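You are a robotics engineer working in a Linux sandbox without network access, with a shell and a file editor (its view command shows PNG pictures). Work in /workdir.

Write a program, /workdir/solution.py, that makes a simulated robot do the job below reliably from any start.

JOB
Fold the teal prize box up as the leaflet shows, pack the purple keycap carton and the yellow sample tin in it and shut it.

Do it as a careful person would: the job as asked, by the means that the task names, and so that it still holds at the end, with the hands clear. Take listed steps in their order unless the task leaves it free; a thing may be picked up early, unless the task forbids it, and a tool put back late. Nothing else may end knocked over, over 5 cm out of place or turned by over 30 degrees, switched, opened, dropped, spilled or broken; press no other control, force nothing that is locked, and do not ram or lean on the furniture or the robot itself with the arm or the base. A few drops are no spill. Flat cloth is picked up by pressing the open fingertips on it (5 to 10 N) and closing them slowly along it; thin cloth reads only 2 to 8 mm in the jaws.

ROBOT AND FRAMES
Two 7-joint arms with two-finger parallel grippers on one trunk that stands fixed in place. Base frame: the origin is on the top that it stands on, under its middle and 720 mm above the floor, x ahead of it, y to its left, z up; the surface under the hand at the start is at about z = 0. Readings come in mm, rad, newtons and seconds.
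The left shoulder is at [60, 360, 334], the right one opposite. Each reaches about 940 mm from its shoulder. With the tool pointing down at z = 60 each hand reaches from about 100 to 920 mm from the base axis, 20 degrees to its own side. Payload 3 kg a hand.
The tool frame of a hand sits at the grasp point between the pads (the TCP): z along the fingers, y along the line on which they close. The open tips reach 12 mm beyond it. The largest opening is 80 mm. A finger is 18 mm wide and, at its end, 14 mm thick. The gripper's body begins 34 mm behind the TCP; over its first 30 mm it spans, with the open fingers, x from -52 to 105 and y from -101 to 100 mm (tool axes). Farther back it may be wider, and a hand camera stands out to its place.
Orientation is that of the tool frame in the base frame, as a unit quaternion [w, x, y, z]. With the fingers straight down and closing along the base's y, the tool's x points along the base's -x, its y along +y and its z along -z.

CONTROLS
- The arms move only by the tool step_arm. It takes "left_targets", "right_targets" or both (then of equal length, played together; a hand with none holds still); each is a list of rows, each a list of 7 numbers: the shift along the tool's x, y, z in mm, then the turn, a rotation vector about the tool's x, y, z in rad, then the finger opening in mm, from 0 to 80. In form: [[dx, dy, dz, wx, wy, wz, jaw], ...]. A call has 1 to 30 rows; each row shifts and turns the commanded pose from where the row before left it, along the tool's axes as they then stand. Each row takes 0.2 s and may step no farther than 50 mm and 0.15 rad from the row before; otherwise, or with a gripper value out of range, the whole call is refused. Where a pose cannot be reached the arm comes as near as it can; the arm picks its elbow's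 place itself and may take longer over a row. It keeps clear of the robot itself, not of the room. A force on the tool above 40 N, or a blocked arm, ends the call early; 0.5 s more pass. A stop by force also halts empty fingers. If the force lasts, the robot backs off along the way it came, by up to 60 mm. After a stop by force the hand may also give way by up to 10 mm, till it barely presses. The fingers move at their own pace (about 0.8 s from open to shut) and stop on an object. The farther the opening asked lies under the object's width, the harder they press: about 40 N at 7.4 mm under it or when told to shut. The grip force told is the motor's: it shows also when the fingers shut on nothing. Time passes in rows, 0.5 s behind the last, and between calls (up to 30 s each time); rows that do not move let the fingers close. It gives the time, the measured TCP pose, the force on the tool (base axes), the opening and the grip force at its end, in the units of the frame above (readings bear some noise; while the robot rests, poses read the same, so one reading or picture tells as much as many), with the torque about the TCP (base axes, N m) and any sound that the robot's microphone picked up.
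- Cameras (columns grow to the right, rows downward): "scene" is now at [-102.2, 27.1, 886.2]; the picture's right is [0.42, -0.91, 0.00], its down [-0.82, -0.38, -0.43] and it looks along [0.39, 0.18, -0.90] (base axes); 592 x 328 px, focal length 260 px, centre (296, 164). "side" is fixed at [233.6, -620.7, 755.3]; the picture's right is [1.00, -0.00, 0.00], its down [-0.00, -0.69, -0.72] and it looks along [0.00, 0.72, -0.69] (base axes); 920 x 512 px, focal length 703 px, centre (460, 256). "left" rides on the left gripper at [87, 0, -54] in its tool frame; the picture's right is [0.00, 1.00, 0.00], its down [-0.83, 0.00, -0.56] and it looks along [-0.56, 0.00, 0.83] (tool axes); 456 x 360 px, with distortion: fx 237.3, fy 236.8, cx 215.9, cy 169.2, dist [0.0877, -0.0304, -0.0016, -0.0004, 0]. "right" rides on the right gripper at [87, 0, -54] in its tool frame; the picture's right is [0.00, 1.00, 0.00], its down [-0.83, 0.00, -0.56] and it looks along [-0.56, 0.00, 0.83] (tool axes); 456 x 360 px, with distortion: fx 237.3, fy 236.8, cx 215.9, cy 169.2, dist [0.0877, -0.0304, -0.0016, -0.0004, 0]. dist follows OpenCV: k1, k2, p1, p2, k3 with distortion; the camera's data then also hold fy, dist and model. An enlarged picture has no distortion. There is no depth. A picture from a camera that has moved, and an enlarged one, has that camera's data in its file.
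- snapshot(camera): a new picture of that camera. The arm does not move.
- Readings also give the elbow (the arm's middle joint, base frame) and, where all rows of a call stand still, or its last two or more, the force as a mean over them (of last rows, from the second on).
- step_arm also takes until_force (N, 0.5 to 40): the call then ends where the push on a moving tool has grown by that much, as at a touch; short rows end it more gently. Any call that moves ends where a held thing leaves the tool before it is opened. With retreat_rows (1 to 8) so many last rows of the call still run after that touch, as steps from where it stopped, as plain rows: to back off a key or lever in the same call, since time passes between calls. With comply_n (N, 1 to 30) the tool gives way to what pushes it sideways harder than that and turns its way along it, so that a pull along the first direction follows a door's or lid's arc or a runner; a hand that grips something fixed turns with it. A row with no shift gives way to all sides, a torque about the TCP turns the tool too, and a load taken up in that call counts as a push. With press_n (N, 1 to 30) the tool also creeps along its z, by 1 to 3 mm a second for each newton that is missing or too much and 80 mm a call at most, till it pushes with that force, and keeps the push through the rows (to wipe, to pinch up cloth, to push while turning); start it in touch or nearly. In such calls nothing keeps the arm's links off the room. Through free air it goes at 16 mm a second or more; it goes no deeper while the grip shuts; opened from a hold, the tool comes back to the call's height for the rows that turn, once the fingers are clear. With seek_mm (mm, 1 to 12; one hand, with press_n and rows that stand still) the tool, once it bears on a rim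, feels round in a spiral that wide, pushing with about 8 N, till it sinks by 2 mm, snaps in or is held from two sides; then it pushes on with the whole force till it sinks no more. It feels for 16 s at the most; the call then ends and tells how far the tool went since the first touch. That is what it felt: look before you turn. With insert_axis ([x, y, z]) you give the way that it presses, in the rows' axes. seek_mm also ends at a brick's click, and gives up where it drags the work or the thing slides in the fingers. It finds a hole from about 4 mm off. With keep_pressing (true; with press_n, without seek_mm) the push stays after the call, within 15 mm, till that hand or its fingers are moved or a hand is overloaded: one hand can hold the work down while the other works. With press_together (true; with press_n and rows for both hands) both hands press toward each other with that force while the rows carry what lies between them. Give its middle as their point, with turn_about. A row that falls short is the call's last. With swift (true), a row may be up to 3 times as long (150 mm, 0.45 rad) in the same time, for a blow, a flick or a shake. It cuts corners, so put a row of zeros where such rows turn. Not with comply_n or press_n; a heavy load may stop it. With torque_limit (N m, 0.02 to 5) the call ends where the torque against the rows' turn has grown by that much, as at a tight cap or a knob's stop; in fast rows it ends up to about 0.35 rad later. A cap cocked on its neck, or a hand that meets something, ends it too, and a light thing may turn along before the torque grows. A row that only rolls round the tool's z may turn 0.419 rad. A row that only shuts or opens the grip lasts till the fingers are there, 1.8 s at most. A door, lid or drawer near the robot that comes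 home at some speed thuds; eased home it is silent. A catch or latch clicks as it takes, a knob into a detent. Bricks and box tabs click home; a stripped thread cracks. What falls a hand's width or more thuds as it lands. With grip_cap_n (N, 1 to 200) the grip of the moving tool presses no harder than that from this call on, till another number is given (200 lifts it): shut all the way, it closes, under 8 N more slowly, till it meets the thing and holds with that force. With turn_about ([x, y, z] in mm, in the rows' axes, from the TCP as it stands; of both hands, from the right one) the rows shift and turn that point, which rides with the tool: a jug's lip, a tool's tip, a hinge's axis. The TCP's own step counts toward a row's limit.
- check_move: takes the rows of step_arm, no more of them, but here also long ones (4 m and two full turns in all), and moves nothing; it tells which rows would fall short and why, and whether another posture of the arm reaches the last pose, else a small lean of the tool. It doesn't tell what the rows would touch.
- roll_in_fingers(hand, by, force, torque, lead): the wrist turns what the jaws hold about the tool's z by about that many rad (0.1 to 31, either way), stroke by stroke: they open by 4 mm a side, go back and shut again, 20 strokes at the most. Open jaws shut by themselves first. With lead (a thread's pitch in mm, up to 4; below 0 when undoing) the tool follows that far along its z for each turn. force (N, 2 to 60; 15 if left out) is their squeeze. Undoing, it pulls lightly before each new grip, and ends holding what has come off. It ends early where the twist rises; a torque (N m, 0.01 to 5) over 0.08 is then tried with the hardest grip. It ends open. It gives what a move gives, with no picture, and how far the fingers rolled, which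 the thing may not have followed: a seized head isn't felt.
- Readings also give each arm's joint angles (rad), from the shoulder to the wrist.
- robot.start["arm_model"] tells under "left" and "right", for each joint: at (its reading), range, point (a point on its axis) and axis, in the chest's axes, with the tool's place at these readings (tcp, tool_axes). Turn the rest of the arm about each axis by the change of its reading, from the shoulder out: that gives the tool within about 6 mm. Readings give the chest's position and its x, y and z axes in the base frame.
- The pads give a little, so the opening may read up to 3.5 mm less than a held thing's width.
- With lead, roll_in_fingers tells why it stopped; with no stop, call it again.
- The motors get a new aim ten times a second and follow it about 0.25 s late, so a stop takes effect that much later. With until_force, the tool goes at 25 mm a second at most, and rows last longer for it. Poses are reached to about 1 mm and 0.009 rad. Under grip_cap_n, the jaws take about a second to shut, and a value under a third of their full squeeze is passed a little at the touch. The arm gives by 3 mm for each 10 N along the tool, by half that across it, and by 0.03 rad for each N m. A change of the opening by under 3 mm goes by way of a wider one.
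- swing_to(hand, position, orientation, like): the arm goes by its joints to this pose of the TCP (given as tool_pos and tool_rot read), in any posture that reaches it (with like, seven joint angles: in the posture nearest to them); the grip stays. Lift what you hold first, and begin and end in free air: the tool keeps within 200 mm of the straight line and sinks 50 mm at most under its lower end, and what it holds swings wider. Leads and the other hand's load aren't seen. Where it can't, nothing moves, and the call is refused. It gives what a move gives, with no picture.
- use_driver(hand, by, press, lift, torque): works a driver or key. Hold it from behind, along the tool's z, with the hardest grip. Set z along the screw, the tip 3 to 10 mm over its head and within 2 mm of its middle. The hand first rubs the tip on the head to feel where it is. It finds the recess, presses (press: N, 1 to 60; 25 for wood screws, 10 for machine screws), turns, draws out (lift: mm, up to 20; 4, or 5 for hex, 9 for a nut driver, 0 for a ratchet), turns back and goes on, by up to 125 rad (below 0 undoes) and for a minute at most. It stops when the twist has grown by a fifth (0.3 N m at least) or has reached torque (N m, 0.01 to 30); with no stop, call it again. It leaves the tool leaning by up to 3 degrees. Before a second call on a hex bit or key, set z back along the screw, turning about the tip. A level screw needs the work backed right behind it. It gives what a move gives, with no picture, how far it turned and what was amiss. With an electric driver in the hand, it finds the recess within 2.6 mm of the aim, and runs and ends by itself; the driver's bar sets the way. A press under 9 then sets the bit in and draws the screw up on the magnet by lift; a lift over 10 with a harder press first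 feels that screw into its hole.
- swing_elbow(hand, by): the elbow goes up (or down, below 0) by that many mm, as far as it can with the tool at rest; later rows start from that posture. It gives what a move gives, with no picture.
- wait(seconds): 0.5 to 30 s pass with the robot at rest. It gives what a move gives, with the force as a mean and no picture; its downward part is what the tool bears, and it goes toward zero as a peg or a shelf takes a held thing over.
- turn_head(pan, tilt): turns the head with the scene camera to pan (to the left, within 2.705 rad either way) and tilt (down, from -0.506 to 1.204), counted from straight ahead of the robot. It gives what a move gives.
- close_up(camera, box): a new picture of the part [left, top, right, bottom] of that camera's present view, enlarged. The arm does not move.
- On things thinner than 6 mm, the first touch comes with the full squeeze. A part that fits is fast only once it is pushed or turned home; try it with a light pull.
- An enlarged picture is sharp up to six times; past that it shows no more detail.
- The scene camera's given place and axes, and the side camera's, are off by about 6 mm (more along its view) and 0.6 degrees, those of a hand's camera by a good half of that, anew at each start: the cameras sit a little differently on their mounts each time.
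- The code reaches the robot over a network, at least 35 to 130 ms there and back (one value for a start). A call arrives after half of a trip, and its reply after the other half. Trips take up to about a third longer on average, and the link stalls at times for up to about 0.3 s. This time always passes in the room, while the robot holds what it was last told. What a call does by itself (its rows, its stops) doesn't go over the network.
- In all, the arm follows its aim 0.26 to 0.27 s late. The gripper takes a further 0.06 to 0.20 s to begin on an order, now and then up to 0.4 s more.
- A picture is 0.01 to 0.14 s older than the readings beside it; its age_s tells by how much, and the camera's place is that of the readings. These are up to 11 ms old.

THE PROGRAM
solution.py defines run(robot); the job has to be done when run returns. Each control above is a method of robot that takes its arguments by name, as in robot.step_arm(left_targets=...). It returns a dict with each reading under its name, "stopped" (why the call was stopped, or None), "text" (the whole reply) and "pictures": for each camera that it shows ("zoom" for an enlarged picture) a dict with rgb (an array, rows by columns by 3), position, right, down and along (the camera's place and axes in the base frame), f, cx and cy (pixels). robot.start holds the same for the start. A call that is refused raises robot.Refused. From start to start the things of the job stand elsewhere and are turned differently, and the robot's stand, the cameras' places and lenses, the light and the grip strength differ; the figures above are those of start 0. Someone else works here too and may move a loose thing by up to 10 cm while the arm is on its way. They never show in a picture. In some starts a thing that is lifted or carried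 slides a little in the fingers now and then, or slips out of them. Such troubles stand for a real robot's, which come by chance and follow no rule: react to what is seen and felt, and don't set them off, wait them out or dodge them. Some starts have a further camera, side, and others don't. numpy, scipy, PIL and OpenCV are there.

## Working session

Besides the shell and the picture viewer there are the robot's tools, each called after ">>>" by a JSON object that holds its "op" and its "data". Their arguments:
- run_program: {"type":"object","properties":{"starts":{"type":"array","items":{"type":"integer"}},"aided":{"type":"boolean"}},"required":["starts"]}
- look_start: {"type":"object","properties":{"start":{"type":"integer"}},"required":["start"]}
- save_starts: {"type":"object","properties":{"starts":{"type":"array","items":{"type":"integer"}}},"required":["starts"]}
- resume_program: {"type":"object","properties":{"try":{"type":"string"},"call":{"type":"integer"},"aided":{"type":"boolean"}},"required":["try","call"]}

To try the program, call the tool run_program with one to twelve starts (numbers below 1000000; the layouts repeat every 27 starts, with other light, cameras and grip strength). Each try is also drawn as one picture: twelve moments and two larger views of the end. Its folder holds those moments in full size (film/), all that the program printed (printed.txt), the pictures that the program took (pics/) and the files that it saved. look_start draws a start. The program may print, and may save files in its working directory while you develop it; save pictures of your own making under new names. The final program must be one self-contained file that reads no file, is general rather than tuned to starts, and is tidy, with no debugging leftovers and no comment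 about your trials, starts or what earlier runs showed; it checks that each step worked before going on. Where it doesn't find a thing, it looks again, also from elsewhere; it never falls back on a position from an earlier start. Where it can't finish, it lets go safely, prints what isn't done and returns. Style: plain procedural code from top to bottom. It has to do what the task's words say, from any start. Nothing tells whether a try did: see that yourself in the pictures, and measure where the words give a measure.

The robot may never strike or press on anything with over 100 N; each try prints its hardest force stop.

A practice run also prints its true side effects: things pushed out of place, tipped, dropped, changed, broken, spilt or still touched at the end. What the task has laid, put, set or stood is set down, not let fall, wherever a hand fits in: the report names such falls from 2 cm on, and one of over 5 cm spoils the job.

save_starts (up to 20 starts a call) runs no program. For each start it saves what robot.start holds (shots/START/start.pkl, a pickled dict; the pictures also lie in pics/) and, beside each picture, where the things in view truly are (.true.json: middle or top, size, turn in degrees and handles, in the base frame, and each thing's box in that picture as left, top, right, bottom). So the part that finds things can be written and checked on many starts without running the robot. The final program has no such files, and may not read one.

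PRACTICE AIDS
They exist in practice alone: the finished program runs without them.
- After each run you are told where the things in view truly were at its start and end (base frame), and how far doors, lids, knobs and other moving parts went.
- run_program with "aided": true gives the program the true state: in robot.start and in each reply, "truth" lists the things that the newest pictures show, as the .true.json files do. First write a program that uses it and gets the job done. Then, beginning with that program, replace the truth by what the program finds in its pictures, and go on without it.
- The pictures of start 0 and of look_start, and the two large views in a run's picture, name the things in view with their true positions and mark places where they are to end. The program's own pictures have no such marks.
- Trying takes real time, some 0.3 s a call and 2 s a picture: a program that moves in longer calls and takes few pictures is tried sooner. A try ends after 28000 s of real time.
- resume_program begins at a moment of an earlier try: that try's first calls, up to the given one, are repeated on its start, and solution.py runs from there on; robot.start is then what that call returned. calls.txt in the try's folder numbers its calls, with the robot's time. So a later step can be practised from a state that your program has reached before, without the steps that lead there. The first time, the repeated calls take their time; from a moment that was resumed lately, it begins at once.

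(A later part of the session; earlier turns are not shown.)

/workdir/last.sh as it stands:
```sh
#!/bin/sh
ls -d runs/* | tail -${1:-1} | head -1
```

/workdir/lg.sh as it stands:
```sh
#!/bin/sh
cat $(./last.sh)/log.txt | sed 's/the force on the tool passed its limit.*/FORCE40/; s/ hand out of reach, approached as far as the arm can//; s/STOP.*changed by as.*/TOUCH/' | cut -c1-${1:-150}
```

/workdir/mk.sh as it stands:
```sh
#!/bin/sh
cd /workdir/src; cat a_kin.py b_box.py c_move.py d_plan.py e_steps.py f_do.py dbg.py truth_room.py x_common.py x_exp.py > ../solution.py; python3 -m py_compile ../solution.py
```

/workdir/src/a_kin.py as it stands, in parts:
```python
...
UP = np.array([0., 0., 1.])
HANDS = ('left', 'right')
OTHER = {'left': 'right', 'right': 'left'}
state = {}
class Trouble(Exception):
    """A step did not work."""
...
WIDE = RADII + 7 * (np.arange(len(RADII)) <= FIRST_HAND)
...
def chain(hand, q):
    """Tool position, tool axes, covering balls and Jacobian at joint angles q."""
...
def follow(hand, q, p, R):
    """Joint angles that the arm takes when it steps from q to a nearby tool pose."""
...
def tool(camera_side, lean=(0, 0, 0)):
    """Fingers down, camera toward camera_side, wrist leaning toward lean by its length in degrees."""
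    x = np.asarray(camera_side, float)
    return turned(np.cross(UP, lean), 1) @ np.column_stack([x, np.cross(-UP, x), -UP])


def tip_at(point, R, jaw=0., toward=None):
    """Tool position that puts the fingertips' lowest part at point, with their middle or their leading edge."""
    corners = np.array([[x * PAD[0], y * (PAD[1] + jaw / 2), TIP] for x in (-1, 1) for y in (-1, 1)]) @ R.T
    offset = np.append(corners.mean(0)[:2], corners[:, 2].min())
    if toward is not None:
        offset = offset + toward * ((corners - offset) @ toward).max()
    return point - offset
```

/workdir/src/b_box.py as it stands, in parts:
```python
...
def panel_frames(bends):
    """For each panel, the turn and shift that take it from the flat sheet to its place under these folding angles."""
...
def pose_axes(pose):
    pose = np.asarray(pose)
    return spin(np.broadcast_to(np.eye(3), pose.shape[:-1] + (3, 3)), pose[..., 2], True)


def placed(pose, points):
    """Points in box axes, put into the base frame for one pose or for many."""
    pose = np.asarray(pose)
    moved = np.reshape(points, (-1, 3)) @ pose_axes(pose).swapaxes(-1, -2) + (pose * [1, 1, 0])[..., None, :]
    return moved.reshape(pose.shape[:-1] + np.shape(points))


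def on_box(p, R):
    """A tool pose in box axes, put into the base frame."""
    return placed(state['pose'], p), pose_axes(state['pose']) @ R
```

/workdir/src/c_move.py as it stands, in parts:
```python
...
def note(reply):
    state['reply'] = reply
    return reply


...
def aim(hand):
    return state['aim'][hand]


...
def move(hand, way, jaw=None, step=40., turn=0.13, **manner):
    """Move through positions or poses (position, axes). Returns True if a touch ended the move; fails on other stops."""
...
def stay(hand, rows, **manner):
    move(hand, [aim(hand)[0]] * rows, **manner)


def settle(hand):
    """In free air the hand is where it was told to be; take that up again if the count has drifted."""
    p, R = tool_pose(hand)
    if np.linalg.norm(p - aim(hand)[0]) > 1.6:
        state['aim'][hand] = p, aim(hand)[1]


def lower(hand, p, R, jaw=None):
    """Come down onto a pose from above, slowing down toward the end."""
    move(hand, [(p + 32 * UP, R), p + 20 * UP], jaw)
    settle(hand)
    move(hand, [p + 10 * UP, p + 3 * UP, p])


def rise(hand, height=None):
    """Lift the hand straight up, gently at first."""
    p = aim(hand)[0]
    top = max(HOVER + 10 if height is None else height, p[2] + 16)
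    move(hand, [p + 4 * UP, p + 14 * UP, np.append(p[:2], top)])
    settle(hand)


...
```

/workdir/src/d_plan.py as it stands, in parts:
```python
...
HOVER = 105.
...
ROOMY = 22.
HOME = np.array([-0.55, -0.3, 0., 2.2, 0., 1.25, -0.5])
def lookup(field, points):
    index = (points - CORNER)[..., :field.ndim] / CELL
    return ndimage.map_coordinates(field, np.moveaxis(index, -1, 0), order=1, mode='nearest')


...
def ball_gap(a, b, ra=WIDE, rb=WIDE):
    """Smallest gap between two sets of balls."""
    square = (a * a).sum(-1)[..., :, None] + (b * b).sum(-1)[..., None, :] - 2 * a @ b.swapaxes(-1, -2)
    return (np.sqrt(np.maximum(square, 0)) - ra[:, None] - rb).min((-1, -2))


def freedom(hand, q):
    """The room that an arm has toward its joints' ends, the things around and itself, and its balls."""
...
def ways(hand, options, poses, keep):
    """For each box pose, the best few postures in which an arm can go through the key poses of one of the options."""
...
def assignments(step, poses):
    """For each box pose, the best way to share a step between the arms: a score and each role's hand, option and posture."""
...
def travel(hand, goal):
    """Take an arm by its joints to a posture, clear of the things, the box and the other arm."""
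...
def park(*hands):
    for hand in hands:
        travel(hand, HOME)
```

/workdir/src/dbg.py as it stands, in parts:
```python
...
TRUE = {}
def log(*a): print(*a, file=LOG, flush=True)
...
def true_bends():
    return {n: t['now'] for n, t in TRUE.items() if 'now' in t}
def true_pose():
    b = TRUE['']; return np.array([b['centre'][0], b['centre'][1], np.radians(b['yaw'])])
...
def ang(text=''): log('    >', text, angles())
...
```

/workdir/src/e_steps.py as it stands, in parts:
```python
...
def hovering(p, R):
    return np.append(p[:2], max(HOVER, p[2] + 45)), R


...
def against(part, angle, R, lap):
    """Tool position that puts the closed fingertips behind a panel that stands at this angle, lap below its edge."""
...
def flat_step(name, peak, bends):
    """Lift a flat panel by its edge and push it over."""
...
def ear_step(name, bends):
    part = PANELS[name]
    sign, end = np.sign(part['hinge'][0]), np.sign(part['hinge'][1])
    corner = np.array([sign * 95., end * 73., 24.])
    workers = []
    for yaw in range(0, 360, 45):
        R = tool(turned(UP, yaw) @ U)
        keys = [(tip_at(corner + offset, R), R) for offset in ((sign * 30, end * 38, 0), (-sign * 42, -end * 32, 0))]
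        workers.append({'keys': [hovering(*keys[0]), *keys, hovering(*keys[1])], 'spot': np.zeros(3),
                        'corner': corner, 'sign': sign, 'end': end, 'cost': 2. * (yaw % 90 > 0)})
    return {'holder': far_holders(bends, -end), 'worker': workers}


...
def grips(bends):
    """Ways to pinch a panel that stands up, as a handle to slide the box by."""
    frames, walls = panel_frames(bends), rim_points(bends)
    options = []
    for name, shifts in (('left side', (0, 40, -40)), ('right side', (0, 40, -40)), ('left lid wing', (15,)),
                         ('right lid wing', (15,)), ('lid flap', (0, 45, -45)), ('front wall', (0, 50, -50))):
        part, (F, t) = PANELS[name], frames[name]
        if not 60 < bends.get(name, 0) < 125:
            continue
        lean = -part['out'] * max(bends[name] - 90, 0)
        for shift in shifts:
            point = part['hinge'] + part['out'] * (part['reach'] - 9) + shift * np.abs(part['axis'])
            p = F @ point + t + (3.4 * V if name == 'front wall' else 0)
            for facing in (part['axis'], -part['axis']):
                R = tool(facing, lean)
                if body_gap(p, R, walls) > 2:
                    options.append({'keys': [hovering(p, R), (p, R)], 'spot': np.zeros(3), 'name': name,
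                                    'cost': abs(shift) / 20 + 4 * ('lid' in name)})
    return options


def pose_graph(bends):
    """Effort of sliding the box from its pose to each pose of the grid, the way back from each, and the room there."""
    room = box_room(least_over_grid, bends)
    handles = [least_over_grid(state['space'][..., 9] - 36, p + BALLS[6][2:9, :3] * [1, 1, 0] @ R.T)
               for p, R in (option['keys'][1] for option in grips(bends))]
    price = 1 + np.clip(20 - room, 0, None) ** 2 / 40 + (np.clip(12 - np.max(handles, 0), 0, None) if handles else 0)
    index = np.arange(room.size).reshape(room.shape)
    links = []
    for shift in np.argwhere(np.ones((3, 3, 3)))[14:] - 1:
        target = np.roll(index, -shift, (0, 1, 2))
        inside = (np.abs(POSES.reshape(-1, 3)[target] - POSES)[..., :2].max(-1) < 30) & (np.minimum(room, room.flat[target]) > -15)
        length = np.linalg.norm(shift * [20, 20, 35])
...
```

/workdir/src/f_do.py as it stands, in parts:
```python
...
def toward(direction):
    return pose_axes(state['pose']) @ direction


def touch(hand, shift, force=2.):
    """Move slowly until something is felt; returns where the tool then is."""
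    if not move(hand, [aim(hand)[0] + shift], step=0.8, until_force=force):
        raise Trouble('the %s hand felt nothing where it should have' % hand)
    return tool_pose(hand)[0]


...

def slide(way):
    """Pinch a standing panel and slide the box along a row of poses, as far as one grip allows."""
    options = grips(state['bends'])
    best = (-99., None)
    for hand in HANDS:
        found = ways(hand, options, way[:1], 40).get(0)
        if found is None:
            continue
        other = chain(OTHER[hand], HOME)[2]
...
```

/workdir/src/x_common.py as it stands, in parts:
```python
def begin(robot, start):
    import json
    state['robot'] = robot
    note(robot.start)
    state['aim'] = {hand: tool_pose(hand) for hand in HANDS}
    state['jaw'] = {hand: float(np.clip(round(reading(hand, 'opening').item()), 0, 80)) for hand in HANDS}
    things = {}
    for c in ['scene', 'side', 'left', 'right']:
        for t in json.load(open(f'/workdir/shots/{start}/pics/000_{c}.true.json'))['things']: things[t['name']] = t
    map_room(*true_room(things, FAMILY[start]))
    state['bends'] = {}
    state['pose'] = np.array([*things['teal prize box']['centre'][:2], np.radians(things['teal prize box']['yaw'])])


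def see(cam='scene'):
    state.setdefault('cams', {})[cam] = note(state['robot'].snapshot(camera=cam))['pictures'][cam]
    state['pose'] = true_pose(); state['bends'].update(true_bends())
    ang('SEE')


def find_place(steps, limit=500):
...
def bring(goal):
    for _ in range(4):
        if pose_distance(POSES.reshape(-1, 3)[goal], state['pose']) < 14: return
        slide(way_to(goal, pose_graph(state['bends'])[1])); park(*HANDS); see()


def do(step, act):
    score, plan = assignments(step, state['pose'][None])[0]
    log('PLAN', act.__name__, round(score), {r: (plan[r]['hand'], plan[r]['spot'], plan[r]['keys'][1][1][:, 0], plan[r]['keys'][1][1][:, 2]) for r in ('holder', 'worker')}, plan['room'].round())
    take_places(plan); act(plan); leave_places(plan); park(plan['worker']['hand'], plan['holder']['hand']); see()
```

```bash
cd /workdir
python3 - <<'E'
s=open('src/e_steps.py').read()
s=s.replace("""                                    'cost': abs(shift) / 20 + 4 * ('lid' in name)})
    return options
""","""                                    'cost': abs(shift) / 20 + 4 * ('lid' in name)})
    return options or pressing_grips()


def pressing_grips():
    \"\"\"Ways to drag the flat sheet by pressing on one of its small panels, which turn best under the fingers.\"\"\"
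    options = []
    for u, v, jaw, cost in ((99, 203, 76, 0), (116, 102, 26, 8), (116, -102, 26, 8), (116, 0, 76, 20)):
        for spot in (np.array([u, v, 3.]), np.array([-u, v, 3.])):
            for facing, lean in ((U, 0), (-U, 0), (U, 20), (-U, 20), (U, -25), (-U, -25)):
                R = tool(facing, facing * lean)
                p = tip_at(spot, R, jaw)
                options.append({'keys': [hovering(p, R), (p, R)], 'spot': spot, 'jaw': jaw, 'cost': cost + abs(lean) / 8})
    return options
""")
open('src/e_steps.py','w').write(s)
s=open('src/f_do.py').read()
s=s[:s.index("def slide(way):")]+'''def best_grip(way):
    """The hand, grip and posture that take the box farthest along a row of poses."""
    options = grips(state['bends'])
    best = (-99., None)
    for hand in HANDS:
        found = ways(hand, options, way[:1], 80).get(0)
        if found is None:
            continue
        other = chain(OTHER[hand], HOME)[2]
        p, R = (np.array([options[i]['keys'][1][k] for i in found['choice']]) for k in (0, 1))
        spots = np.array([options[i]['spot'] for i in found['choice']])
        q, room = found['q'][:, 1], np.minimum(found['room'], ROOMY)
        for count, pose in enumerate(way[1:], 2):
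            q = follow(hand, q, placed(pose, p), pose_axes(pose) @ R)
            free, balls = freedom(hand, q)
            room = np.min([room, free, ball_gap(balls, other), lookup(state['table'], placed(pose, spots)) - 20], 0)
            lifted = freedom(hand, follow(hand, q, placed(pose, p) + 70 * UP, pose_axes(pose) @ R))[0]
            score = 40 * count / len(way) + 10 * (count == len(way)) + np.minimum(room, lifted) - found['cost'] / 2
            score[np.minimum(room, lifted) < 3] = -99
            i = score.argmax()
            if score[i] > best[0]:
                best = score[i], dict(options[found['choice'][i]], hand=hand, q=found['q'][i], way=way[:count])
    if best[1] is None:
        raise Trouble('no hand can take hold of the box to slide it')
    return best[1]


def slide(way):
    """Slide the box some way along a row of poses, by a standing panel or, while it is flat, by pressing on it."""
    flat = 'jaw' in grips(state['bends'])[0]
    role = best_grip(way[:6] if flat else way)
    hand, way, (p, R) = role['hand'], role['way'], role['keys'][1]
    log('SLIDE', hand, role.get('name', role['spot']), len(way), way[-1] * [1, 1, 57.3])  #D
    park(OTHER[hand])
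    travel(hand, role['q'][0])
    move(hand, [on_box(*role['keys'][0])], role.get('jaw', 36))
    if flat:
        lower(hand, *on_box(p + 4 * UP, R))
        touch(hand, -11 * UP)
        press = {'press_n': 15, 'insert_axis': (-R[2]).tolist()}
        stay(hand, 3, **press)
        p = p + UP * (aim(hand)[0][2] - p[2])
        state['pose'] = way[-1].copy()
        for pose in way[1:]:
            move(hand, [(np.append(placed(pose, p)[:2], aim(hand)[0][2]), pose_axes(pose) @ R)], step=4, turn=0.03, **press)
    else:
        move(hand, [on_box(p - depth * R[:, 2], R) for depth in (30, 10, 3, 0)])
        move(hand, [aim(hand)[0]] * 5, 0, grip_cap_n=25)
        ang('pinched')  #D
        poses = [(placed(pose, p + 2 * UP), pose_axes(pose) @ R) for pose in way]
        move(hand, poses + [poses[-1][0] - 2 * UP] * 2, step=25, turn=0.1)
        state['pose'] = way[-1].copy()
        move(hand, [aim(hand)[0]] * 3, 30, grip_cap_n=200)
    rise(hand)
    ang('let go')  #D
'''
open('src/f_do.py','w').write(s)
s=open('src/x_common.py').read()
s=s.replace("for _ in range(4):","for _ in range(8):")
open('src/x_common.py','w').write(s)
E
cat > src/x_exp.py <<'E'


def run(robot):
    begin(robot, 23)
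    park(*HANDS); robot.turn_head(pan=0.3, tilt=1.15); see(); see('side')
    b = state['bends']
    bring(find_place([flat_step('right side', 132, b), flat_step('left side', 132, dict(b, **{'right side': 76})), flat_step('front wall', 50, b)], 2500))
    do(flat_step('front wall', 50, b), fold_flat)
    do(flat_step('right side', 132, b), fold_flat)
    do(flat_step('left side', 132, b), fold_flat)
E
./mk.sh
```

```text
(no output)
```

>>> {"op": "run_program", "data": {"starts": [23], "aided": true}}

```text
start 23: the program crashed; ended at 329 s after 176 calls; force stops 1, the hardest at 40 N; side effects: prize box is still touched; picture: runs/027_start23/film.png
truly, at the start (base frame, mm): teal prize box middle [121.0, 161.0, 2.0], turned -83.0 degrees; purple keycap carton middle [94.0, 625.0, 16.0], turned -34.0 degrees; teal prize box inside top [122.0, 161.0, 3.0], turned -83.0 degrees; yellow sample tin middle [162.0, 579.0, 16.0], turned -34.0 degrees; prizes board middle [121.0, 593.0, 4.0], turned -34.0 degrees; leaflet middle [648.0, 267.0, 133.0], turned -90.0 degrees; teal prize box right lid wing middle [336.0, 80.0, 2.0], turned to 0.0 degrees (shut 90.0, open 0.0); teal prize box lid flap middle [413.0, 195.0, 2.0], turned to -0.0 degrees (shut 90.0, open 0.0); orange t-shirt middle [358.0, 668.0, 28.0]; teal t-shirt middle [606.0, -289.0, 28.0]; teal prize box lid middle [321.0, 184.0, 2.0], turned to -0.0 degrees (shut 90.0, open 0.0); folded purple t-shirt middle [370.0, -281.0, 31.0], turned -89.0 degrees; teal prize box right back ear middle [236.0, 57.0, 2.0], turned to 0.0 degrees (shut 90.0, open 0.0); folded purple t-shirt middle [364.0, -276.0, 10.0], turned -91.0 degrees
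truly, at the end (base frame, mm): teal prize box middle [300.0, 147.0, 2.0], turned 47.0 degrees; purple keycap carton middle [94.0, 625.0, 16.0], turned -34.0 degrees; teal prize box inside top [299.0, 149.0, 3.0], turned 47.0 degrees; yellow sample tin middle [162.0, 579.0, 16.0], turned -34.0 degrees; teal prize box right side middle [368.0, 221.0, 26.0], turned to 66.7 degrees (shut 90.0, open 0.0); teal prize box left side middle [232.0, 73.0, 26.0], turned to 64.8 degrees (shut 90.0, open 0.0); teal prize box right front ear middle [443.0, 152.0, 26.0], turned to -0.2 degrees (shut 90.0, open 0.0); teal prize box right back ear middle [292.0, 290.0, 26.0], turned to 0.3 degrees (shut 90.0, open 0.0); teal prize box front wall middle [376.0, 78.0, 2.0], turned to 0.5 degrees (shut 90.0, open 0.0); teal prize box back wall middle [224.0, 217.0, 2.0], turned to 0.1 degrees (shut 90.0, open 0.0); teal prize box left front ear middle [308.0, 4.0, 26.0], turned to 0.0 degrees (shut 90.0, open 0.0); teal prize box left back ear middle [157.0, 142.0, 26.0], turned to 0.3 degrees (shut 90.0, open 0.0); teal prize box wall top middle [398.0, 57.0, 2.0], turned to -0.5 degrees (shut 90.0, open 0.0); teal prize box inner wall middle [420.0, 38.0, 2.0], turned to -0.4 degrees (shut 90.0, open 0.0); teal prize box right lid wing middle [220.0, 363.0, 2.0], turned to 0.0 degrees (shut 90.0, open 0.0); teal prize box lid middle [152.0, 283.0, 2.0], turned to -0.1 degrees (shut 90.0, open 0.0)
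truly, parts that move: teal prize box right lid wing turns from 90 (shut) to 0 (open) degrees: 0 at the start, 0 to 0 on the way, 0 at the end; teal prize box lid flap turns from 90 (shut) to 0 (open) degrees: -0 at the start, -0 to 0.1 on the way, 0.1 at the end; teal prize box lid turns from 90 (shut) to 0 (open) degrees: -0 at the start, -0.2 to -0 on the way, -0.1 at the end; teal prize box right back ear turns from 90 (shut) to 0 (open) degrees: 0 at the start, 0 to 0.3 on the way, 0.3 at the end; teal prize box back wall turns from 90 (shut) to 0 (open) degrees: -0 at the start, -0.1 to 0.2 on the way, 0.1 at the end; teal prize box left lid wing turns from 90 (shut) to 0 (open) degrees: 0 at the start, 0 to 0.1 on the way, 0 at the end; teal prize box right side turns from 90 (shut) to 0 (open) degrees: -0 at the start, -0 to 128.8 on the way, 66.7 at the end; teal prize box left back ear turns from 90 (shut) to 0 (open) degrees: 0 at the start, 0 to 0.3 on the way, 0.3 at the end
Traceback (most recent call last):
  File "solution.py", line 912, in run
    do(flat_step('left side', 132, b), fold_flat)
    ~~^^^^^^^^^^^^^^^^^^^^^^^^^^^^^^^^^^^^^^^^^^^
  File "solution.py", line 902, in do
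    take_places(plan); act(plan); leave_places(plan); park(plan['worker']['hand'], plan['holder']['hand']); see()
                                  ~~~~~~~~~~~~^^^^^^
  File "solution.py", line 680, in leave_places
    rise(role['hand'], role['keys'][0][0][2])
    ~~~~^^^^^^^^^^^^^^^^^^^^^^^^^^^^^^^^^^^^^
  File "solution.py", line 289, in rise
    move(hand, [p + 4 * UP, p + 14 * UP, np.append(p[:2], top)])
    ~~~~^^^^^^^^^^^^^^^^^^^^^^^^^^^^^^^^^^^^^^^^^^^^^^^^^^^^^^^^
  File "solution.py", line 254, in move
    raise Trouble('the %s hand was stopped or fell short' % hand)
<run_path>.Trouble: the left hand was stopped or fell short
```

```bash
cd /workdir; ./lg.sh 170 | grep -v swing | awk '/^PLAN/{f=1} f||!/^  t/'
```

```text
    > SEE  @[[121, 161, 2], -83, 0]
    > SEE  @[[121, 161, 2], -83, 0]
PLACE [300. 140.  50.] 21.475 518.0583469396946 70
SLIDE right [ 99. 203.   3.] 6 [160. 160. -40.]
    > let go  @[[151, 158, 2], -43, 0]
    > SEE  @[[151, 158, 2], -43, 0]
SLIDE right [ 99. 203.   3.] 6 [235. 160.   0.]
    > let go  @[[226, 157, 2], -4, 0]
    > SEE  @[[226, 157, 2], -4, 0]
SLIDE left [ 116. -102.    3.] 6 [280. 155.  40.]
    > let go  @[[283, 157, 2], 36, 0]
    > SEE  @[[283, 157, 2], 36, 0]
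SLIDE left [ 116. -102.    3.] 3 [300. 140.  50.]
    > let go  @[[299, 144, 2], 48, 0]
    > SEE  @[[299, 144, 2], 48, 0]
PLAN fold_flat 21 {'holder': ('right', array([ 0. , 63.5,  0. ]), array([ 0. , -1. ,  0.3]), array([ 0. , -0.3, -1. ])), 'worker': ('left', array([   0. , -199.6,    0. ]
  t168 r [  0.2  66.5 104.9] e [ 0.2 -0.2 -0.1] F [ 0.7 -1.   0. ] j 76.2  
  t180 l [  -0.3 -199.4  104.8] e [-0.3  0.2 -0.2] F [-0.4 -0.1 -0.3] j 0.1  
  t181 r [-0.4 65.4 40.2] e [-0.4 -1.2 -0.8] F [-0.6 -0.4  1.4] j 76.2  
  t182 r [-0.1 66.4 21.4] e [-0.1 -0.2  0.4] F [-0.2 -0.1  0.3] j 76.2  
  t184 r [-0.1 66.4 17.4] e [-0.1 -0.2  0. ] F [-0.8 -0.8  0.6] j 76.2 TOUCH
  t186 r [ 0.8 66.7 16.6] e [0.8 0.  0. ] F [-7.9 -6.  26.4] j 75.3  
  t187 l [   0.6 -200.1   34.7] e [ 0.6 -0.5 -0.5] F [ 0.2 -0.6  0.3] j 0.1  
  t189 l [   0.2 -199.4   14.8] e [ 0.2  0.2 -0.4] F [-0.2  0.5  0.7] j 0.1  
  t190 l [   0.1 -199.6   12.4] e [ 0.1 -0.   0. ] F [ 0.7  0.3 -0.5] j 0.1 TOUCH
  t192 l [   0.1 -199.5   13.4] e [ 0.1 -0.9 -0.2] F [0.2 0.2 0.3] j 0.1  
  t192 l [  -0.2 -198.4   13.7] e [-0.2 -0.3 -0.1] F [-0.2 -0.6  0.9] j 0.1  
  t194 l [  -0.1 -195.6   14. ] e [-0.1 -0.   0.2] F [-0.8 -0.2 -0.5] j 0.1 TOUCH
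    edge error 1.9681395142399403
  t196 l [   0.  -193.7   14.6] e [ 0.  -4.2  1.6] F [ 0.2 -8.2 -0.5] j 0.1  
  t197 l [  -0.5 -188.7   42.2] e [-0.5 -2.6  2.7] F [-0.3 -6.4  1.3] j 0.1  
    > 15 FW=8 IW=7 WT=7 @[[298, 147, 1], 48, 0]
  t200 l [   0.1 -153.4   91.6] e [0.1 0.  0.3] F [0.4 0.4 0.6] j 0.1  
    > lifted FW=1 WT=-1 @[[298, 147, 1], 48, 0]
  t202 l [  -0.5 -196.9   56.2] e [-0.5 -0.2  0. ] F [-0.3  0.2 -0.5] j 0.1  
    > rest FW=1 WT=-1 @[[298, 147, 1], 48, 0]
  t203 l [  -1.1 -196.8  105.7] e [-1.1 -0.1  0.7] F [ 0.4 -0.4 -0.5] j 0.1  
  t204 r [ 0.  67.1 93.2] e [  0.    0.4 -11.8] F [ 0.1  0.3 -0.8] j 76.0  
    > SEE FW=1 WT=-1 @[[298, 146, 2], 48, 0]
PLAN fold_flat 21 {'holder': ('right', array([-76.5,   0. ,   0. ]), array([-1.,  0.,  0.]), array([ 0.,  0., -1.])), 'worker': ('left', array([157.1,   0. ,   0. ]), arr
  t226 r [-76.5   0.  104.8] e [ 0.   0.  -0.2] F [ 0.6 -0.1  0.8] j 76.0  
  t232 l [157.3   0.2 105. ] e [0.2 0.2 0. ] F [-0.9 -0.  -0.3] j 0.1  
  t233 r [-77.3  -0.8  37.6] e [-0.8 -0.8 -1.6] F [ 0.8 -0.4 -0.7] j 76.0  
  t234 r [-75.8   0.6  20.5] e [0.7 0.6 1.3] F [0.3 1.2 0.5] j 76.0  
  t236 r [-75.8   0.5  15.5] e [0.7 0.5 0. ] F [ 0.4 -0.   1.1] j 76.0 TOUCH
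  t238 r [-75.5   0.6  15.1] e [1.  0.6 0. ] F [-8.9 -3.3 26.3] j 76.0  
  t240 l [157.2   0.1  35.1] e [ 0.1  0.1 -0.1] F [-0.1  1.2 -0.1] j 0.1  
  t241 l [157.5  -0.3  14.9] e [ 0.4 -0.3 -0.3] F [ 1.2  0.9 -0.1] j 0.1  
  t243 l [157.5  -0.5  12.4] e [ 0.4 -0.5  0. ] F [-0.6 -0.1 -0.9] j 0.1 TOUCH
  t244 l [156.7   0.1  14. ] e [0.6 0.1 0.4] F [0.3 0.1 0.2] j 0.1  
  t245 l [155.7   0.5  13.1] e [ 0.1  0.5 -0.1] F [ 0.1 -0.  -0.3] j 0.1  
  t247 l [152.1  -0.5  13.5] e [-0.  -0.5  0.3] F [-0.  -0.6  0.7] j 0.1 TOUCH
    edge error 0.9706567405417347
  t248 l [151.7  -0.1  13.3] e [ 5.7 -0.1  0.4] F [14.2  0.  -0.4] j 0.1  
  t250 l [150.   -0.1  25.6] e [ 5.4 -0.1  0.6] F [14.3  0.6 -0.7] j 0.1  
    > 15 FW=1 RS=14 WT=-0 @[[298, 146, 2], 48, 0]
  t252 l [135.    0.1  51.6] e [5.2 0.1 2.9] F [16.5  3.4 10.9] j 0.1  
    > lifted FW=1 RS=47 WT=-0 @[[298, 146, 1], 48, 0]
  t254 l [157.   -0.3  35.7] e [-0.3 -0.3  0.5] F [-1.5  0.3  0.2] j 0.1  
    > rest FW=1 RS=19 WT=-0 @[[298, 146, 2], 48, 0]
  t256 l [151.4  -0.5  21.4] e [-0.2 -0.5  0.3] F [-0.  -0.3 -0.1] j 0.1  
  t258 l [120.8  -0.4  44.1] e [ 1.3 -0.4  0.3] F [3.5 1.  1.5] j 0.1  
    > 70 FW=1 RS=66 WT=-0 @[[298, 146, 2], 48, 0]
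  t262 l [79.6  0.2 40.7] e [1.2 0.2 1.4] F [ 2.8 -0.7  2.6] j 0.1  
    > peak FW=0 RS=129 WT=-0 @[[298, 146, 2], 48, 0]
  t264 l [130.4   0.4  43.7] e [-0.2  0.4  1.1] F [-0.3  0.3 -0.5] j 0.1  
  t265 l [130.2  -0.7  84.2] e [-0.4 -0.7  1.6] F [-0.4 -0.2  0.4] j 0.1  
    > done FW=0 RS=67 WT=-0 @[[298, 147, 2], 48, 0]
  t266 l [131.2   0.4 105.5] e [0.6 0.4 0.5] F [-0.2  0.5  0.1] j 0.1  
  t268 r [-75.1  -0.1  94.4] e [  1.4  -0.1 -10.6] F [-0.4  0.7  0.7] j 76.0  
    > SEE FW=0 RS=67 WT=-0 @[[298, 146, 2], 48, 0]
PLAN fold_flat 19 {'holder': ('left', array([53.5,  0. ,  0. ]), array([ 0.9,  0. , -0.5]), array([-0.5,  0. , -0.9])), 'worker': ('right', array([-157.1,    0. ,    0. ]
  t287 l [ 59.1  -0.2 104.6] e [-0.1 -0.2 -0.4] F [ 0.3 -0.   0.1] j 76.2  
  t293 r [-157.2    0.   104.6] e [-0.1  0.  -0.4] F [-0.3 -0.6  0.5] j 0.2  
  t294 l [59.6 -0.  41.3] e [ 0.4 -0.  -0.5] F [ 0.2 -0.1  0.4] j 76.2  
  t296 l [59.   0.9 20.8] e [-0.2  0.9 -1. ] F [0.2 0.3 0.1] j 76.2  
  t298 l [59.4 -0.6 17.9] e [ 0.2 -0.6  0. ] F [0.7 0.2 0.9] j 76.2 TOUCH
  t299 l [59.4 -0.7 17.5] e [ 0.2 -0.7  0. ] F [-2.5  6.2 28.8] j 76.2  
  t301 r [-157.    -0.5   35.3] e [ 0.1 -0.5  0.1] F [-0.1  1.  -0.7] j 0.2  
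  t302 r [-157.1   -0.    15.2] e [-0. -0.  0.] F [-0.1  0.1 -0.5] j 0.2  
  t303 r [-157.6   -0.5   12.3] e [-0.5 -0.5  0. ] F [0.1 0.1 0.4] j 0.2 TOUCH
  t305 r [-156.     0.    13.5] e [0.1 0.  0. ] F [-0.4 -0.4  0.7] j 0.2  
  t305 r [-155.9   -0.    13.5] e [-0.3 -0.   0. ] F [-0.4  0.2 -0.1] j 0.2  
  t308 r [-150.5    0.1   13.4] e [ 0.   0.1 -0.1] F [-0.1 -0.9  0.5] j 0.2 TOUCH
    edge error -0.5680433906544096
  t309 r [-148.9    0.4   13.2] e [-4.4  0.4 -0. ] F [-12.6  -0.6   5. ] j 0.2  
  t311 r [-147.4    0.2   23.6] e [-4.4  0.2 -1.7] F [-12.5  -0.3   0.1] j 0.2  
    > 15 FW=0 LS=11 RS=67 WT=-0 @[[300, 147, 2], 48, 0]
  t314 r [-133.3    0.4   50.4] e [-5.1  0.4  1.4] F [-12.1  -1.3   7. ] j 0.2  
    > lifted FW=0 LS=44 RS=67 WT=-0 @[[300, 148, 1], 48, 0]
  t315 r [-155.7    0.2   36.7] e [0.1 0.2 1.2] F [ 0.1 -0.1  0.2] j 0.2  
    > rest FW=0 LS=17 RS=67 WT=-0 @[[300, 148, 2], 48, 0]
  t317 r [-149.9   -0.9   22.1] e [ 0.2 -0.9  1. ] F [ 0.7 -0.  -1. ] j 0.2  
  t320 r [-120.4    0.4   45.3] e [-2.5  0.4  1.5] F [-5.1  0.8  2.6] j 0.2  
    > 70 FW=0 LS=63 RS=67 WT=-0 @[[300, 148, 1], 48, 0]
  t323 r [-78.    0.   41.6] e [-1.1  0.   2.3] F [-2.2  0.5  3.7] j 0.2  
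    > peak FW=0 LS=126 RS=67 WT=-0 @[[300, 148, 1], 48, 0]
  t325 r [-129.8   -0.7   43.4] e [-0.6 -0.7  0.8] F [ 0.2 -0.5 -0.3] j 0.2  
  t327 r [-129.5   -0.4   82.9] e [-0.4 -0.4  0.3] F [-0.8 -0.   0.1] j 0.2  
    > done FW=0 LS=65 RS=67 WT=-0 @[[300, 148, 2], 48, 0]
  t328 r [-129.7   -0.4  104.6] e [-0.5 -0.4 -0.4] F [ 1.1 -0.9  0.1] j 0.2  
  t329 l [61.9 -1.3 18.1] e [0. 0. 0.] F [0.1 1.1 1.9] j 76.2 STOP row 2 (left hand): FORCE40
```

```bash
cd /workdir; tail -5 runs/027_start23/calls.txt; python3 - <<'E'
s=open('src/c_move.py').read()
s=s.replace('''    """Lift the hand straight up, gently at first."""
    p = aim(hand)[0]
    top = max(HOVER + 10 if height is None else height, p[2] + 16)
    move(hand, [p + 4 * UP, p + 14 * UP, np.append(p[:2], top)])
    settle(hand)
''','''    """Lift the hand straight up. The first step is long enough to take any pressure off at once."""
    p = aim(hand)[0]
    top = np.append(p[:2], max(HOVER if height is None else height, p[2] + 30))
    move(hand, [p + 25 * UP, top])
    settle(hand)
    if aim(hand)[0][2] < top[2] - 4:
        move(hand, [top])
''')
open('src/c_move.py','w').write(s)
s=open('src/x_common.py').read()
s=s.replace("""    state['bends'] = {}
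""","""    state['bends'] = true_bends()
""").replace("""np.radians(things['teal prize box']['yaw'])])
""","""np.radians(things['teal prize box']['yaw'])])
    if '' in TRUE: state['pose'] = true_pose()
""")
open('src/x_common.py','w').write(s)
E
cat >> src/f_do.py <<'E'


def fold_ear(plan):
    """Sweep an ear round its crease with the closed fingertips."""
    role = plan['worker']
    hand, sign, end = role['hand'], role['sign'], role['end']
    R = role['keys'][0][1]
    name = role['name']

    def behind(angle, gap=0.):
        side = np.interp(angle, [0, 60, 110, 160], [state['bends'][name.split()[0] + ' side'], 84, 78, 68])
        F, t = panel_frames({name.split()[0] + ' side': side, name: angle})[name]
        normal = F @ -UP
        flat = normal * [1, 1, 0] / np.linalg.norm(normal[:2])
        line = [F @ np.array([sign * u, end * (73 + 36), 0.]) + t for u in (92, 139.5)]
        low = line[0] + (line[1] - line[0]) * np.clip((24 - line[0][2]) / (line[1][2] - line[0][2]), 0, 1)
        point = min(low, line[1], key=lambda p: -p @ flat)
        return on_box(tip_at(np.append(point[:2], 24.) + gap * flat, R, toward=-flat), R)

    lower(hand, *behind(0, 8))
    for part in ((0, 60), (60, 110), (110, 160)):
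        move(hand, [behind(angle) for angle in np.arange(part[0], part[1] + 1, 10)], step=8)
        ang(part[1])  #D
    stay(hand, 3)
    move(hand, [behind(angle) for angle in np.arange(150, 59, -15)], step=15)
    ang('done')  #D
E
python3 - <<'E'
s=open('/workdir/src/e_steps.py').read()
s=s.replace("'corner': corner, 'sign': sign","'name': name, 'sign': sign")
open('/workdir/src/e_steps.py','w').write(s)
E
cat > src/x_exp.py <<'E'


def refold(plan):
    role = plan['worker']; hand, part = role['hand'], role['part']; leaning = role['keys'][3][1]
    def behind(angle, lap=15, gap=0.):
        p, R = on_box(against(part, angle, leaning, lap), leaning)
        return p + gap * toward(part['out']), R
    lower(hand, *behind(55, 15, 4))
    for peak, wait in ((132, 0), (132, 8), (132, 0), (140, 0), (146, 0), (152, 0)):
        move(hand, [behind(a) for a in (*np.arange(60, peak - 3, 8), peak, peak)]); ang('peak')
        if wait: note(state['robot'].wait(seconds=wait)); ang('held')
        move(hand, [behind(a) for a in np.linspace(peak, 55, 6)]); ang('back')
    note(state['robot'].wait(seconds=10)); ang('later')


def run(robot):
    begin(robot, 23)
    rise('left'); park(*HANDS); see(); see('side')
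    b = state['bends']
    do(flat_step('left side', 140, b), refold)
E
./mk.sh
```

```text
172 323.1 s step_arm
173 325.3 s step_arm
174 326.7 s step_arm
175 327.9 s step_arm
176 328.8 s step_arm
```

>>> {"op": "resume_program", "data": {"try": "027_start23", "call": 175, "aided": true}}

```text
start 23: the program ran to its end; ended at 431 s after 48 calls; force stops 1, the hardest at 40 N; side effects: none; picture: runs/028_start23/film.png
truly, at the start (base frame, mm): teal prize box middle [121.0, 161.0, 2.0], turned -83.0 degrees; purple keycap carton middle [94.0, 625.0, 16.0], turned -34.0 degrees; teal prize box inside top [122.0, 161.0, 3.0], turned -83.0 degrees; yellow sample tin middle [162.0, 579.0, 16.0], turned -34.0 degrees; prizes board middle [121.0, 593.0, 4.0], turned -34.0 degrees; leaflet middle [648.0, 267.0, 133.0], turned -90.0 degrees; teal prize box right lid wing middle [336.0, 80.0, 2.0], turned to 0.0 degrees (shut 90.0, open 0.0); teal prize box lid flap middle [413.0, 195.0, 2.0], turned to -0.0 degrees (shut 90.0, open 0.0); orange t-shirt middle [358.0, 668.0, 28.0]; teal t-shirt middle [606.0, -289.0, 28.0]; teal prize box lid middle [321.0, 184.0, 2.0], turned to -0.0 degrees (shut 90.0, open 0.0); folded purple t-shirt middle [370.0, -281.0, 31.0], turned -89.0 degrees; teal prize box right back ear middle [236.0, 57.0, 2.0], turned to 0.0 degrees (shut 90.0, open 0.0); folded purple t-shirt middle [364.0, -276.0, 10.0], turned -91.0 degrees
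truly, at the end (base frame, mm): teal prize box middle [300.0, 150.0, 2.0], turned 46.0 degrees; purple keycap carton middle [94.0, 625.0, 16.0], turned -34.0 degrees; teal prize box inside top [299.0, 151.0, 3.0], turned 46.0 degrees; yellow sample tin middle [162.0, 579.0, 16.0], turned -34.0 degrees; orange t-shirt middle [358.0, 668.0, 28.0]
truly, parts that move: teal prize box right lid wing turns from 90 (shut) to 0 (open) degrees: 0 at the start, 0 to 0.1 on the way, 0 at the end; teal prize box lid flap turns from 90 (shut) to 0 (open) degrees: -0 at the start, -0 to 0.2 on the way, 0.1 at the end; teal prize box lid turns from 90 (shut) to 0 (open) degrees: -0 at the start, -0.2 to -0 on the way, -0.1 at the end; teal prize box right back ear turns from 90 (shut) to 0 (open) degrees: 0 at the start, 0 to 0.1 on the way, 0.1 at the end; teal prize box back wall turns from 90 (shut) to 0 (open) degrees: -0 at the start, -0.1 to 0.2 on the way, 0.1 at the end; teal prize box left lid wing turns from 90 (shut) to 0 (open) degrees: 0 at the start, 0 to 0 on the way, 0 at the end; teal prize box right side turns from 90 (shut) to 0 (open) degrees: -0 at the start, -0.1 to 130.5 on the way, 66.1 at the end; teal prize box left back ear turns from 90 (shut) to 0 (open) degrees: 0 at the start, -19.8 to 0.1 on the way, -6.1 at the end
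```

```bash
cd /workdir; ./lg.sh 170 | grep -v swing
```

```text
  t331 l [59.5 -1.3 98.2] e [ 1.  -0.6 -6.8] F [-0.9 -0.1  0. ] j 75.9  
  t332 l [ 58.3  -0.8 105.1] e [-0.2 -0.1  0.1] F [ 0.1 -0.5 -0.1] j 75.9  
    > SEE FW=2 IW=-1 LFE=-1 LS=64 RFE=-2 RS=66 WT=-1 @[[299, 149, 2], 46, 0]
    > SEE FW=2 IW=-1 LFE=-1 LS=64 RFE=-2 RS=66 WT=-1 @[[299, 149, 2], 46, 0]
PLAN refold 19 {'holder': ('left', array([53.5,  0. ,  0. ]), array([ 0.9,  0. , -0.5]), array([-0.5,  0. , -0.9])), 'worker': ('right', array([-157.1,    0. ,    0. ]), 
  t353 l [ 59.4  -0.2 104.9] e [ 0.2 -0.2 -0.1] F [ 0.4 -0.7 -0.3] j 75.9  
  t358 r [-156.9    0.1  105. ] e [0.2 0.1 0. ] F [-0.5  0.2  0. ] j 0.1  
  t359 l [58.8 -0.5 42.2] e [-0.4 -0.5  0.4] F [ 0.6 -0.1  0.8] j 75.9  
  t360 l [59.  -1.  23.1] e [-0.2 -1.   1.3] F [-0.4 -0.1  0.6] j 75.9  
  t363 l [59.7 -0.1 18. ] e [ 0.5 -0.1  0. ] F [ 0.7 -0.6  0.1] j 75.9 TOUCH
  t364 l [59.8 -0.1 17.5] e [ 0.5 -0.1  0. ] F [-2.2  2.7 28.6] j 76.0  
  t366 r [-131.8    0.5   59.4] e [0.4 0.5 0.9] F [-0.3  0.3 -0.1] j 0.1  
  t367 r [-131.6    0.1   38.9] e [0.6 0.1 0.4] F [-0.1  0.3 -0.3] j 0.1  
  t370 r [-77.3  -0.1  39.8] e [ 0.1 -0.1  0.5] F [-2.8  1.6  2. ] j 0.1  
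    > peak FW=3 IW=-1 LFE=-4 LS=131 RFE=-2 RS=66 WT=-1 @[[299, 149, 2], 46, 0]
  t372 r [-127.6   -0.9   38.9] e [ 0.7 -0.9  0.4] F [0.8 0.1 0.1] j 0.1  
    > back FW=2 IW=-1 LFE=-1 LS=69 RFE=-2 RS=66 WT=-1 @[[299, 149, 2], 46, 0]
  t374 r [-77.4   0.1  39.9] e [0.1 0.1 0.6] F [-2.7  0.5  1.8] j 0.1  
    > peak FW=3 IW=-1 LFE=-4 LS=131 RFE=-2 RS=66 WT=-1 @[[300, 149, 2], 46, 0]
    > held FW=3 IW=-1 LFE=-4 LS=131 RFE=-2 RS=66 WT=-1 @[[300, 149, 2], 46, 0]
  t385 r [-128.3    0.5   39. ] e [-0.   0.5  0.5] F [ 0.5  0.2 -0.2] j 0.1  
    > back FW=2 IW=-1 LFE=-1 LS=78 RFE=-2 RS=66 WT=-1 @[[300, 149, 2], 46, 0]
  t388 r [-77.4   0.4  40.1] e [0.  0.4 0.8] F [-2.1 -0.1  2.1] j 0.1  
    > peak FW=3 IW=-1 LFE=-4 LS=131 RFE=-2 RS=66 WT=-1 @[[300, 149, 2], 46, 0]
  t390 r [-127.3    0.7   37.7] e [ 1.   0.7 -0.8] F [ 0.1 -0.1 -0.1] j 0.1  
    > back FW=2 IW=-1 LFE=-1 LS=78 RFE=-2 RS=66 WT=-1 @[[300, 149, 2], 46, 0]
  t393 r [-74.   0.  37.] e [-0.4  0.   1.4] F [-3.8  0.3  4.9] j 0.1  
    > peak FW=4 IW=-1 LBE=-5 LFE=-6 LS=137 RFE=-3 RS=66 WT=-1 @[[300, 149, 1], 46, 0]
  t394 r [-127.2   -0.3   39.2] e [ 1.1 -0.3  0.7] F [ 0.2 -0.1  0.4] j 0.1  
    > back FW=2 IW=-1 LBE=-1 LFE=-2 LS=80 RFE=-2 RS=66 WT=-1 @[[300, 149, 2], 46, 0]
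  t398 r [-71.9  -0.6  35.1] e [-0.8 -0.6  2.6] F [-6.4 -2.4  6.6] j 0.1  
    > peak FW=5 IW=-1 LBE=-13 LFE=-13 LS=141 RFE=-3 RS=66 WT=-1 @[[300, 149, 1], 46, 0]
  t399 r [-127.4   -0.5   38.9] e [ 0.8 -0.5  0.4] F [ 0.1  0.6 -0.7] j 0.1  
    > back FW=2 IW=-1 LFE=-2 LS=82 RFE=-2 RS=66 WT=-1 @[[300, 149, 2], 46, 0]
  t403 r [-70.6   0.6  33.4] e [-1.7  0.6  4.2] F [-8.4 -2.5 11.4] j 0.1  
    > peak FW=5 IW=-1 LBE=-20 LFE=-20 LS=144 RFE=-3 RS=66 WT=-1 @[[300, 150, 1], 46, 0]
  t405 r [-127.7    0.8   38.9] e [0.5 0.8 0.4] F [ 0.6  0.6 -0.2] j 0.1  
    > back FW=2 IW=-1 LBE=-6 LFE=-3 LS=84 RFE=-2 RS=66 WT=-1 @[[300, 150, 2], 46, 0]
    > later FW=2 IW=-1 LBE=-6 LFE=-3 LS=83 RFE=-2 RS=66 WT=-1 @[[300, 150, 2], 46, 0]
  t417 r [-128.3   -0.4  104.9] e [-0.  -0.4 -0.1] F [-0.2 -0.2  1.1] j 0.1  
  t418 l [59.  -0.5 99. ] e [-0.3 -0.5 -6. ] F [ 0.5 -0.4  0.1] j 76.2  
  t419 l [ 59.6   0.3 104.9] e [ 0.4  0.3 -0.1] F [-0.8  0.4 -0.8] j 76.2  
    > SEE FW=2 IW=-1 LBE=-6 LFE=-3 LS=83 RFE=-2 RS=66 WT=-1 @[[300, 150, 2], 46, 0]
```

```bash
cd /workdir
python3 - <<'E'
s=open('src/x_exp.py').read()
s=s.replace("((132, 0), (132, 8), (132, 0), (140, 0), (146, 0), (152, 0))","((134, 3), (134, 5), (134, 10), (134, 25))")
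s=s[:s.index("def run")]+'''def run(robot):
    begin(robot, 23)
    see(); see('side')
    b = state['bends']
    do(flat_step('right side', 136, b), refold)
    for n in ('right front ear', 'left front ear', 'right back ear', 'left back ear'):
        step = ear_step(n, b)
        if assignments(step, state['pose'][None])[0][0] < 8: bring(find_place([step]))
        do(step, fold_ear)
'''
open('src/x_exp.py','w').write(s)
E
./mk.sh; tail -1 runs/028_start23/calls.txt
cat > lg.sh <<'E'
#!/bin/sh
# $1 = filter level: 0 all, 1 no travel lines
cat $(./last.sh)/log.txt | sed 's/the force on the tool passed its limit.*/FORCE40/; s/ hand out of reach, approached as far as the arm can//; s/STOP.*changed by as.*/TOUCH/; s/array//g; s/  */ /g' | grep -v "swing dq 0.0" | if [ "$1" = 1 ]; then grep -Ev '^ t[0-9]+ . \[.*F \[ ?-?[01]\.[0-9]? +-?[01]\.[0-9]? +-?[01]\.[0-9]? ?\] j [0-9.]+ *(TOUCH)?$' ; else cat; fi | cut -c1-${2:-170}
E
```

```text
223 430.9 s snapshot
```

>>> {"op": "resume_program", "data": {"try": "028_start23", "call": 223, "aided": true}}

```text
start 23: the program crashed; ended at 592 s after 54 calls; force stops 0; side effects: none; picture: runs/029_start23/film.png
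truly, at the start (base frame, mm): teal prize box middle [121.0, 161.0, 2.0], turned -83.0 degrees; purple keycap carton middle [94.0, 625.0, 16.0], turned -34.0 degrees; teal prize box inside top [122.0, 161.0, 3.0], turned -83.0 degrees; yellow sample tin middle [162.0, 579.0, 16.0], turned -34.0 degrees; prizes board middle [121.0, 593.0, 4.0], turned -34.0 degrees; leaflet middle [648.0, 267.0, 133.0], turned -90.0 degrees; teal prize box right lid wing middle [336.0, 80.0, 2.0], turned to 0.0 degrees (shut 90.0, open 0.0); teal prize box lid flap middle [413.0, 195.0, 2.0], turned to -0.0 degrees (shut 90.0, open 0.0); orange t-shirt middle [358.0, 668.0, 28.0]; teal t-shirt middle [606.0, -289.0, 28.0]; teal prize box lid middle [321.0, 184.0, 2.0], turned to -0.0 degrees (shut 90.0, open 0.0); folded purple t-shirt middle [370.0, -281.0, 31.0], turned -89.0 degrees; teal prize box right back ear middle [236.0, 57.0, 2.0], turned to 0.0 degrees (shut 90.0, open 0.0); folded purple t-shirt middle [364.0, -276.0, 10.0], turned -91.0 degrees
truly, at the end (base frame, mm): teal prize box middle [304.0, 46.0, 2.0], turned 50.0 degrees; purple keycap carton middle [94.0, 625.0, 16.0], turned -34.0 degrees; teal prize box inside top [303.0, 47.0, 3.0], turned 50.0 degrees; yellow sample tin middle [162.0, 579.0, 16.0], turned -34.0 degrees; teal prize box inner wall middle [428.0, -59.0, 6.0], turned to -0.9 degrees (shut 90.0, open 0.0); teal t-shirt middle [606.0, -289.0, 28.0]; teal prize box wall top middle [406.0, -40.0, 5.0], turned to -1.2 degrees (shut 90.0, open 0.0); teal prize box right front ear middle [444.0, 53.0, 27.0], turned to -4.4 degrees (shut 90.0, open 0.0); teal prize box front wall middle [383.0, -20.0, 3.0], turned to 4.1 degrees (shut 90.0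, open 0.0); teal prize box left front ear middle [320.0, -94.0, 27.0], turned to -7.2 degrees (shut 90.0, open 0.0); folded purple t-shirt middle [370.0, -281.0, 31.0], turned -89.0 degrees; folded purple t-shirt middle [364.0, -276.0, 10.0], turned -91.0 degrees; teal prize box right side middle [364.0, 118.0, 28.0], turned to 80.7 degrees (shut 90.0, open 0.0); teal prize box left side middle [244.0, -25.0, 28.0], turned to 82.0 degrees (shut 90.0, open 0.0); orange t-shirt middle [358.0, 668.0, 28.0]; leaflet middle [648.0, 267.0, 133.0], turned -90.0 degrees
truly, parts that move: teal prize box right lid wing turns from 90 (shut) to 0 (open) degrees: 0 at the start, 0 to 0.1 on the way, 0.1 at the end; teal prize box lid flap turns from 90 (shut) to 0 (open) degrees: -0 at the start, -0 to -0 on the way, -0 at the end; teal prize box lid turns from 90 (shut) to 0 (open) degrees: -0 at the start, -0.1 to 0.1 on the way, 0.1 at the end; teal prize box right back ear turns from 90 (shut) to 0 (open) degrees: 0 at the start, -1.5 to 0.1 on the way, -1.3 at the end; teal prize box right side turns from 90 (shut) to 0 (open) degrees: 66.2 at the start, 66.1 to 135.1 on the way, 80.7 at the end; teal prize box left side turns from 90 (shut) to 0 (open) degrees: 64.3 at the start, 64.2 to 144.7 on the way, 82 at the end; teal prize box right front ear turns from 90 (shut) to 0 (open) degrees: -1.5 at the start, -7.4 to -1.5 on the way, -4.4 at the end; teal prize box front wall turns from 90 (shut) to 0 (open) degrees: 1.9 at the start, 1.9 to 5.5 on the way, 4.1 at the end
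Traceback (most recent call last):
  File "solution.py", line 955, in run
    do(step, fold_ear)
    ~~^^^^^^^^^^^^^^^^
  File "solution.py", line 931, in do
    take_places(plan); act(plan); leave_places(plan); park(plan['worker']['hand'], plan['holder']['hand']); see()
    ~~~~~~~~~~~^^^^^^
  File "solution.py", line 671, in take_places
    travel(role['hand'], role['q'][0])
    ~~~~~~^^^^^^^^^^^^^^^^^^^^^^^^^^^^
  File "solution.py", line 471, in travel
    swing(hand, q)
    ~~~~~^^^^^^^^^
  File "solution.py", line 297, in swing
    reply = note(state['robot'].swing_to(hand=hand, position=p.tolist(), like=q.tolist(),
                 ~~~~~~~~~~~~~~~~~~~~~~~^^^^^^^^^^^^^^^^^^^^^^^^^^^^^^^^^^^^^^^^^^^^^^^^^
Refused: it found no way there; nothing moved
```

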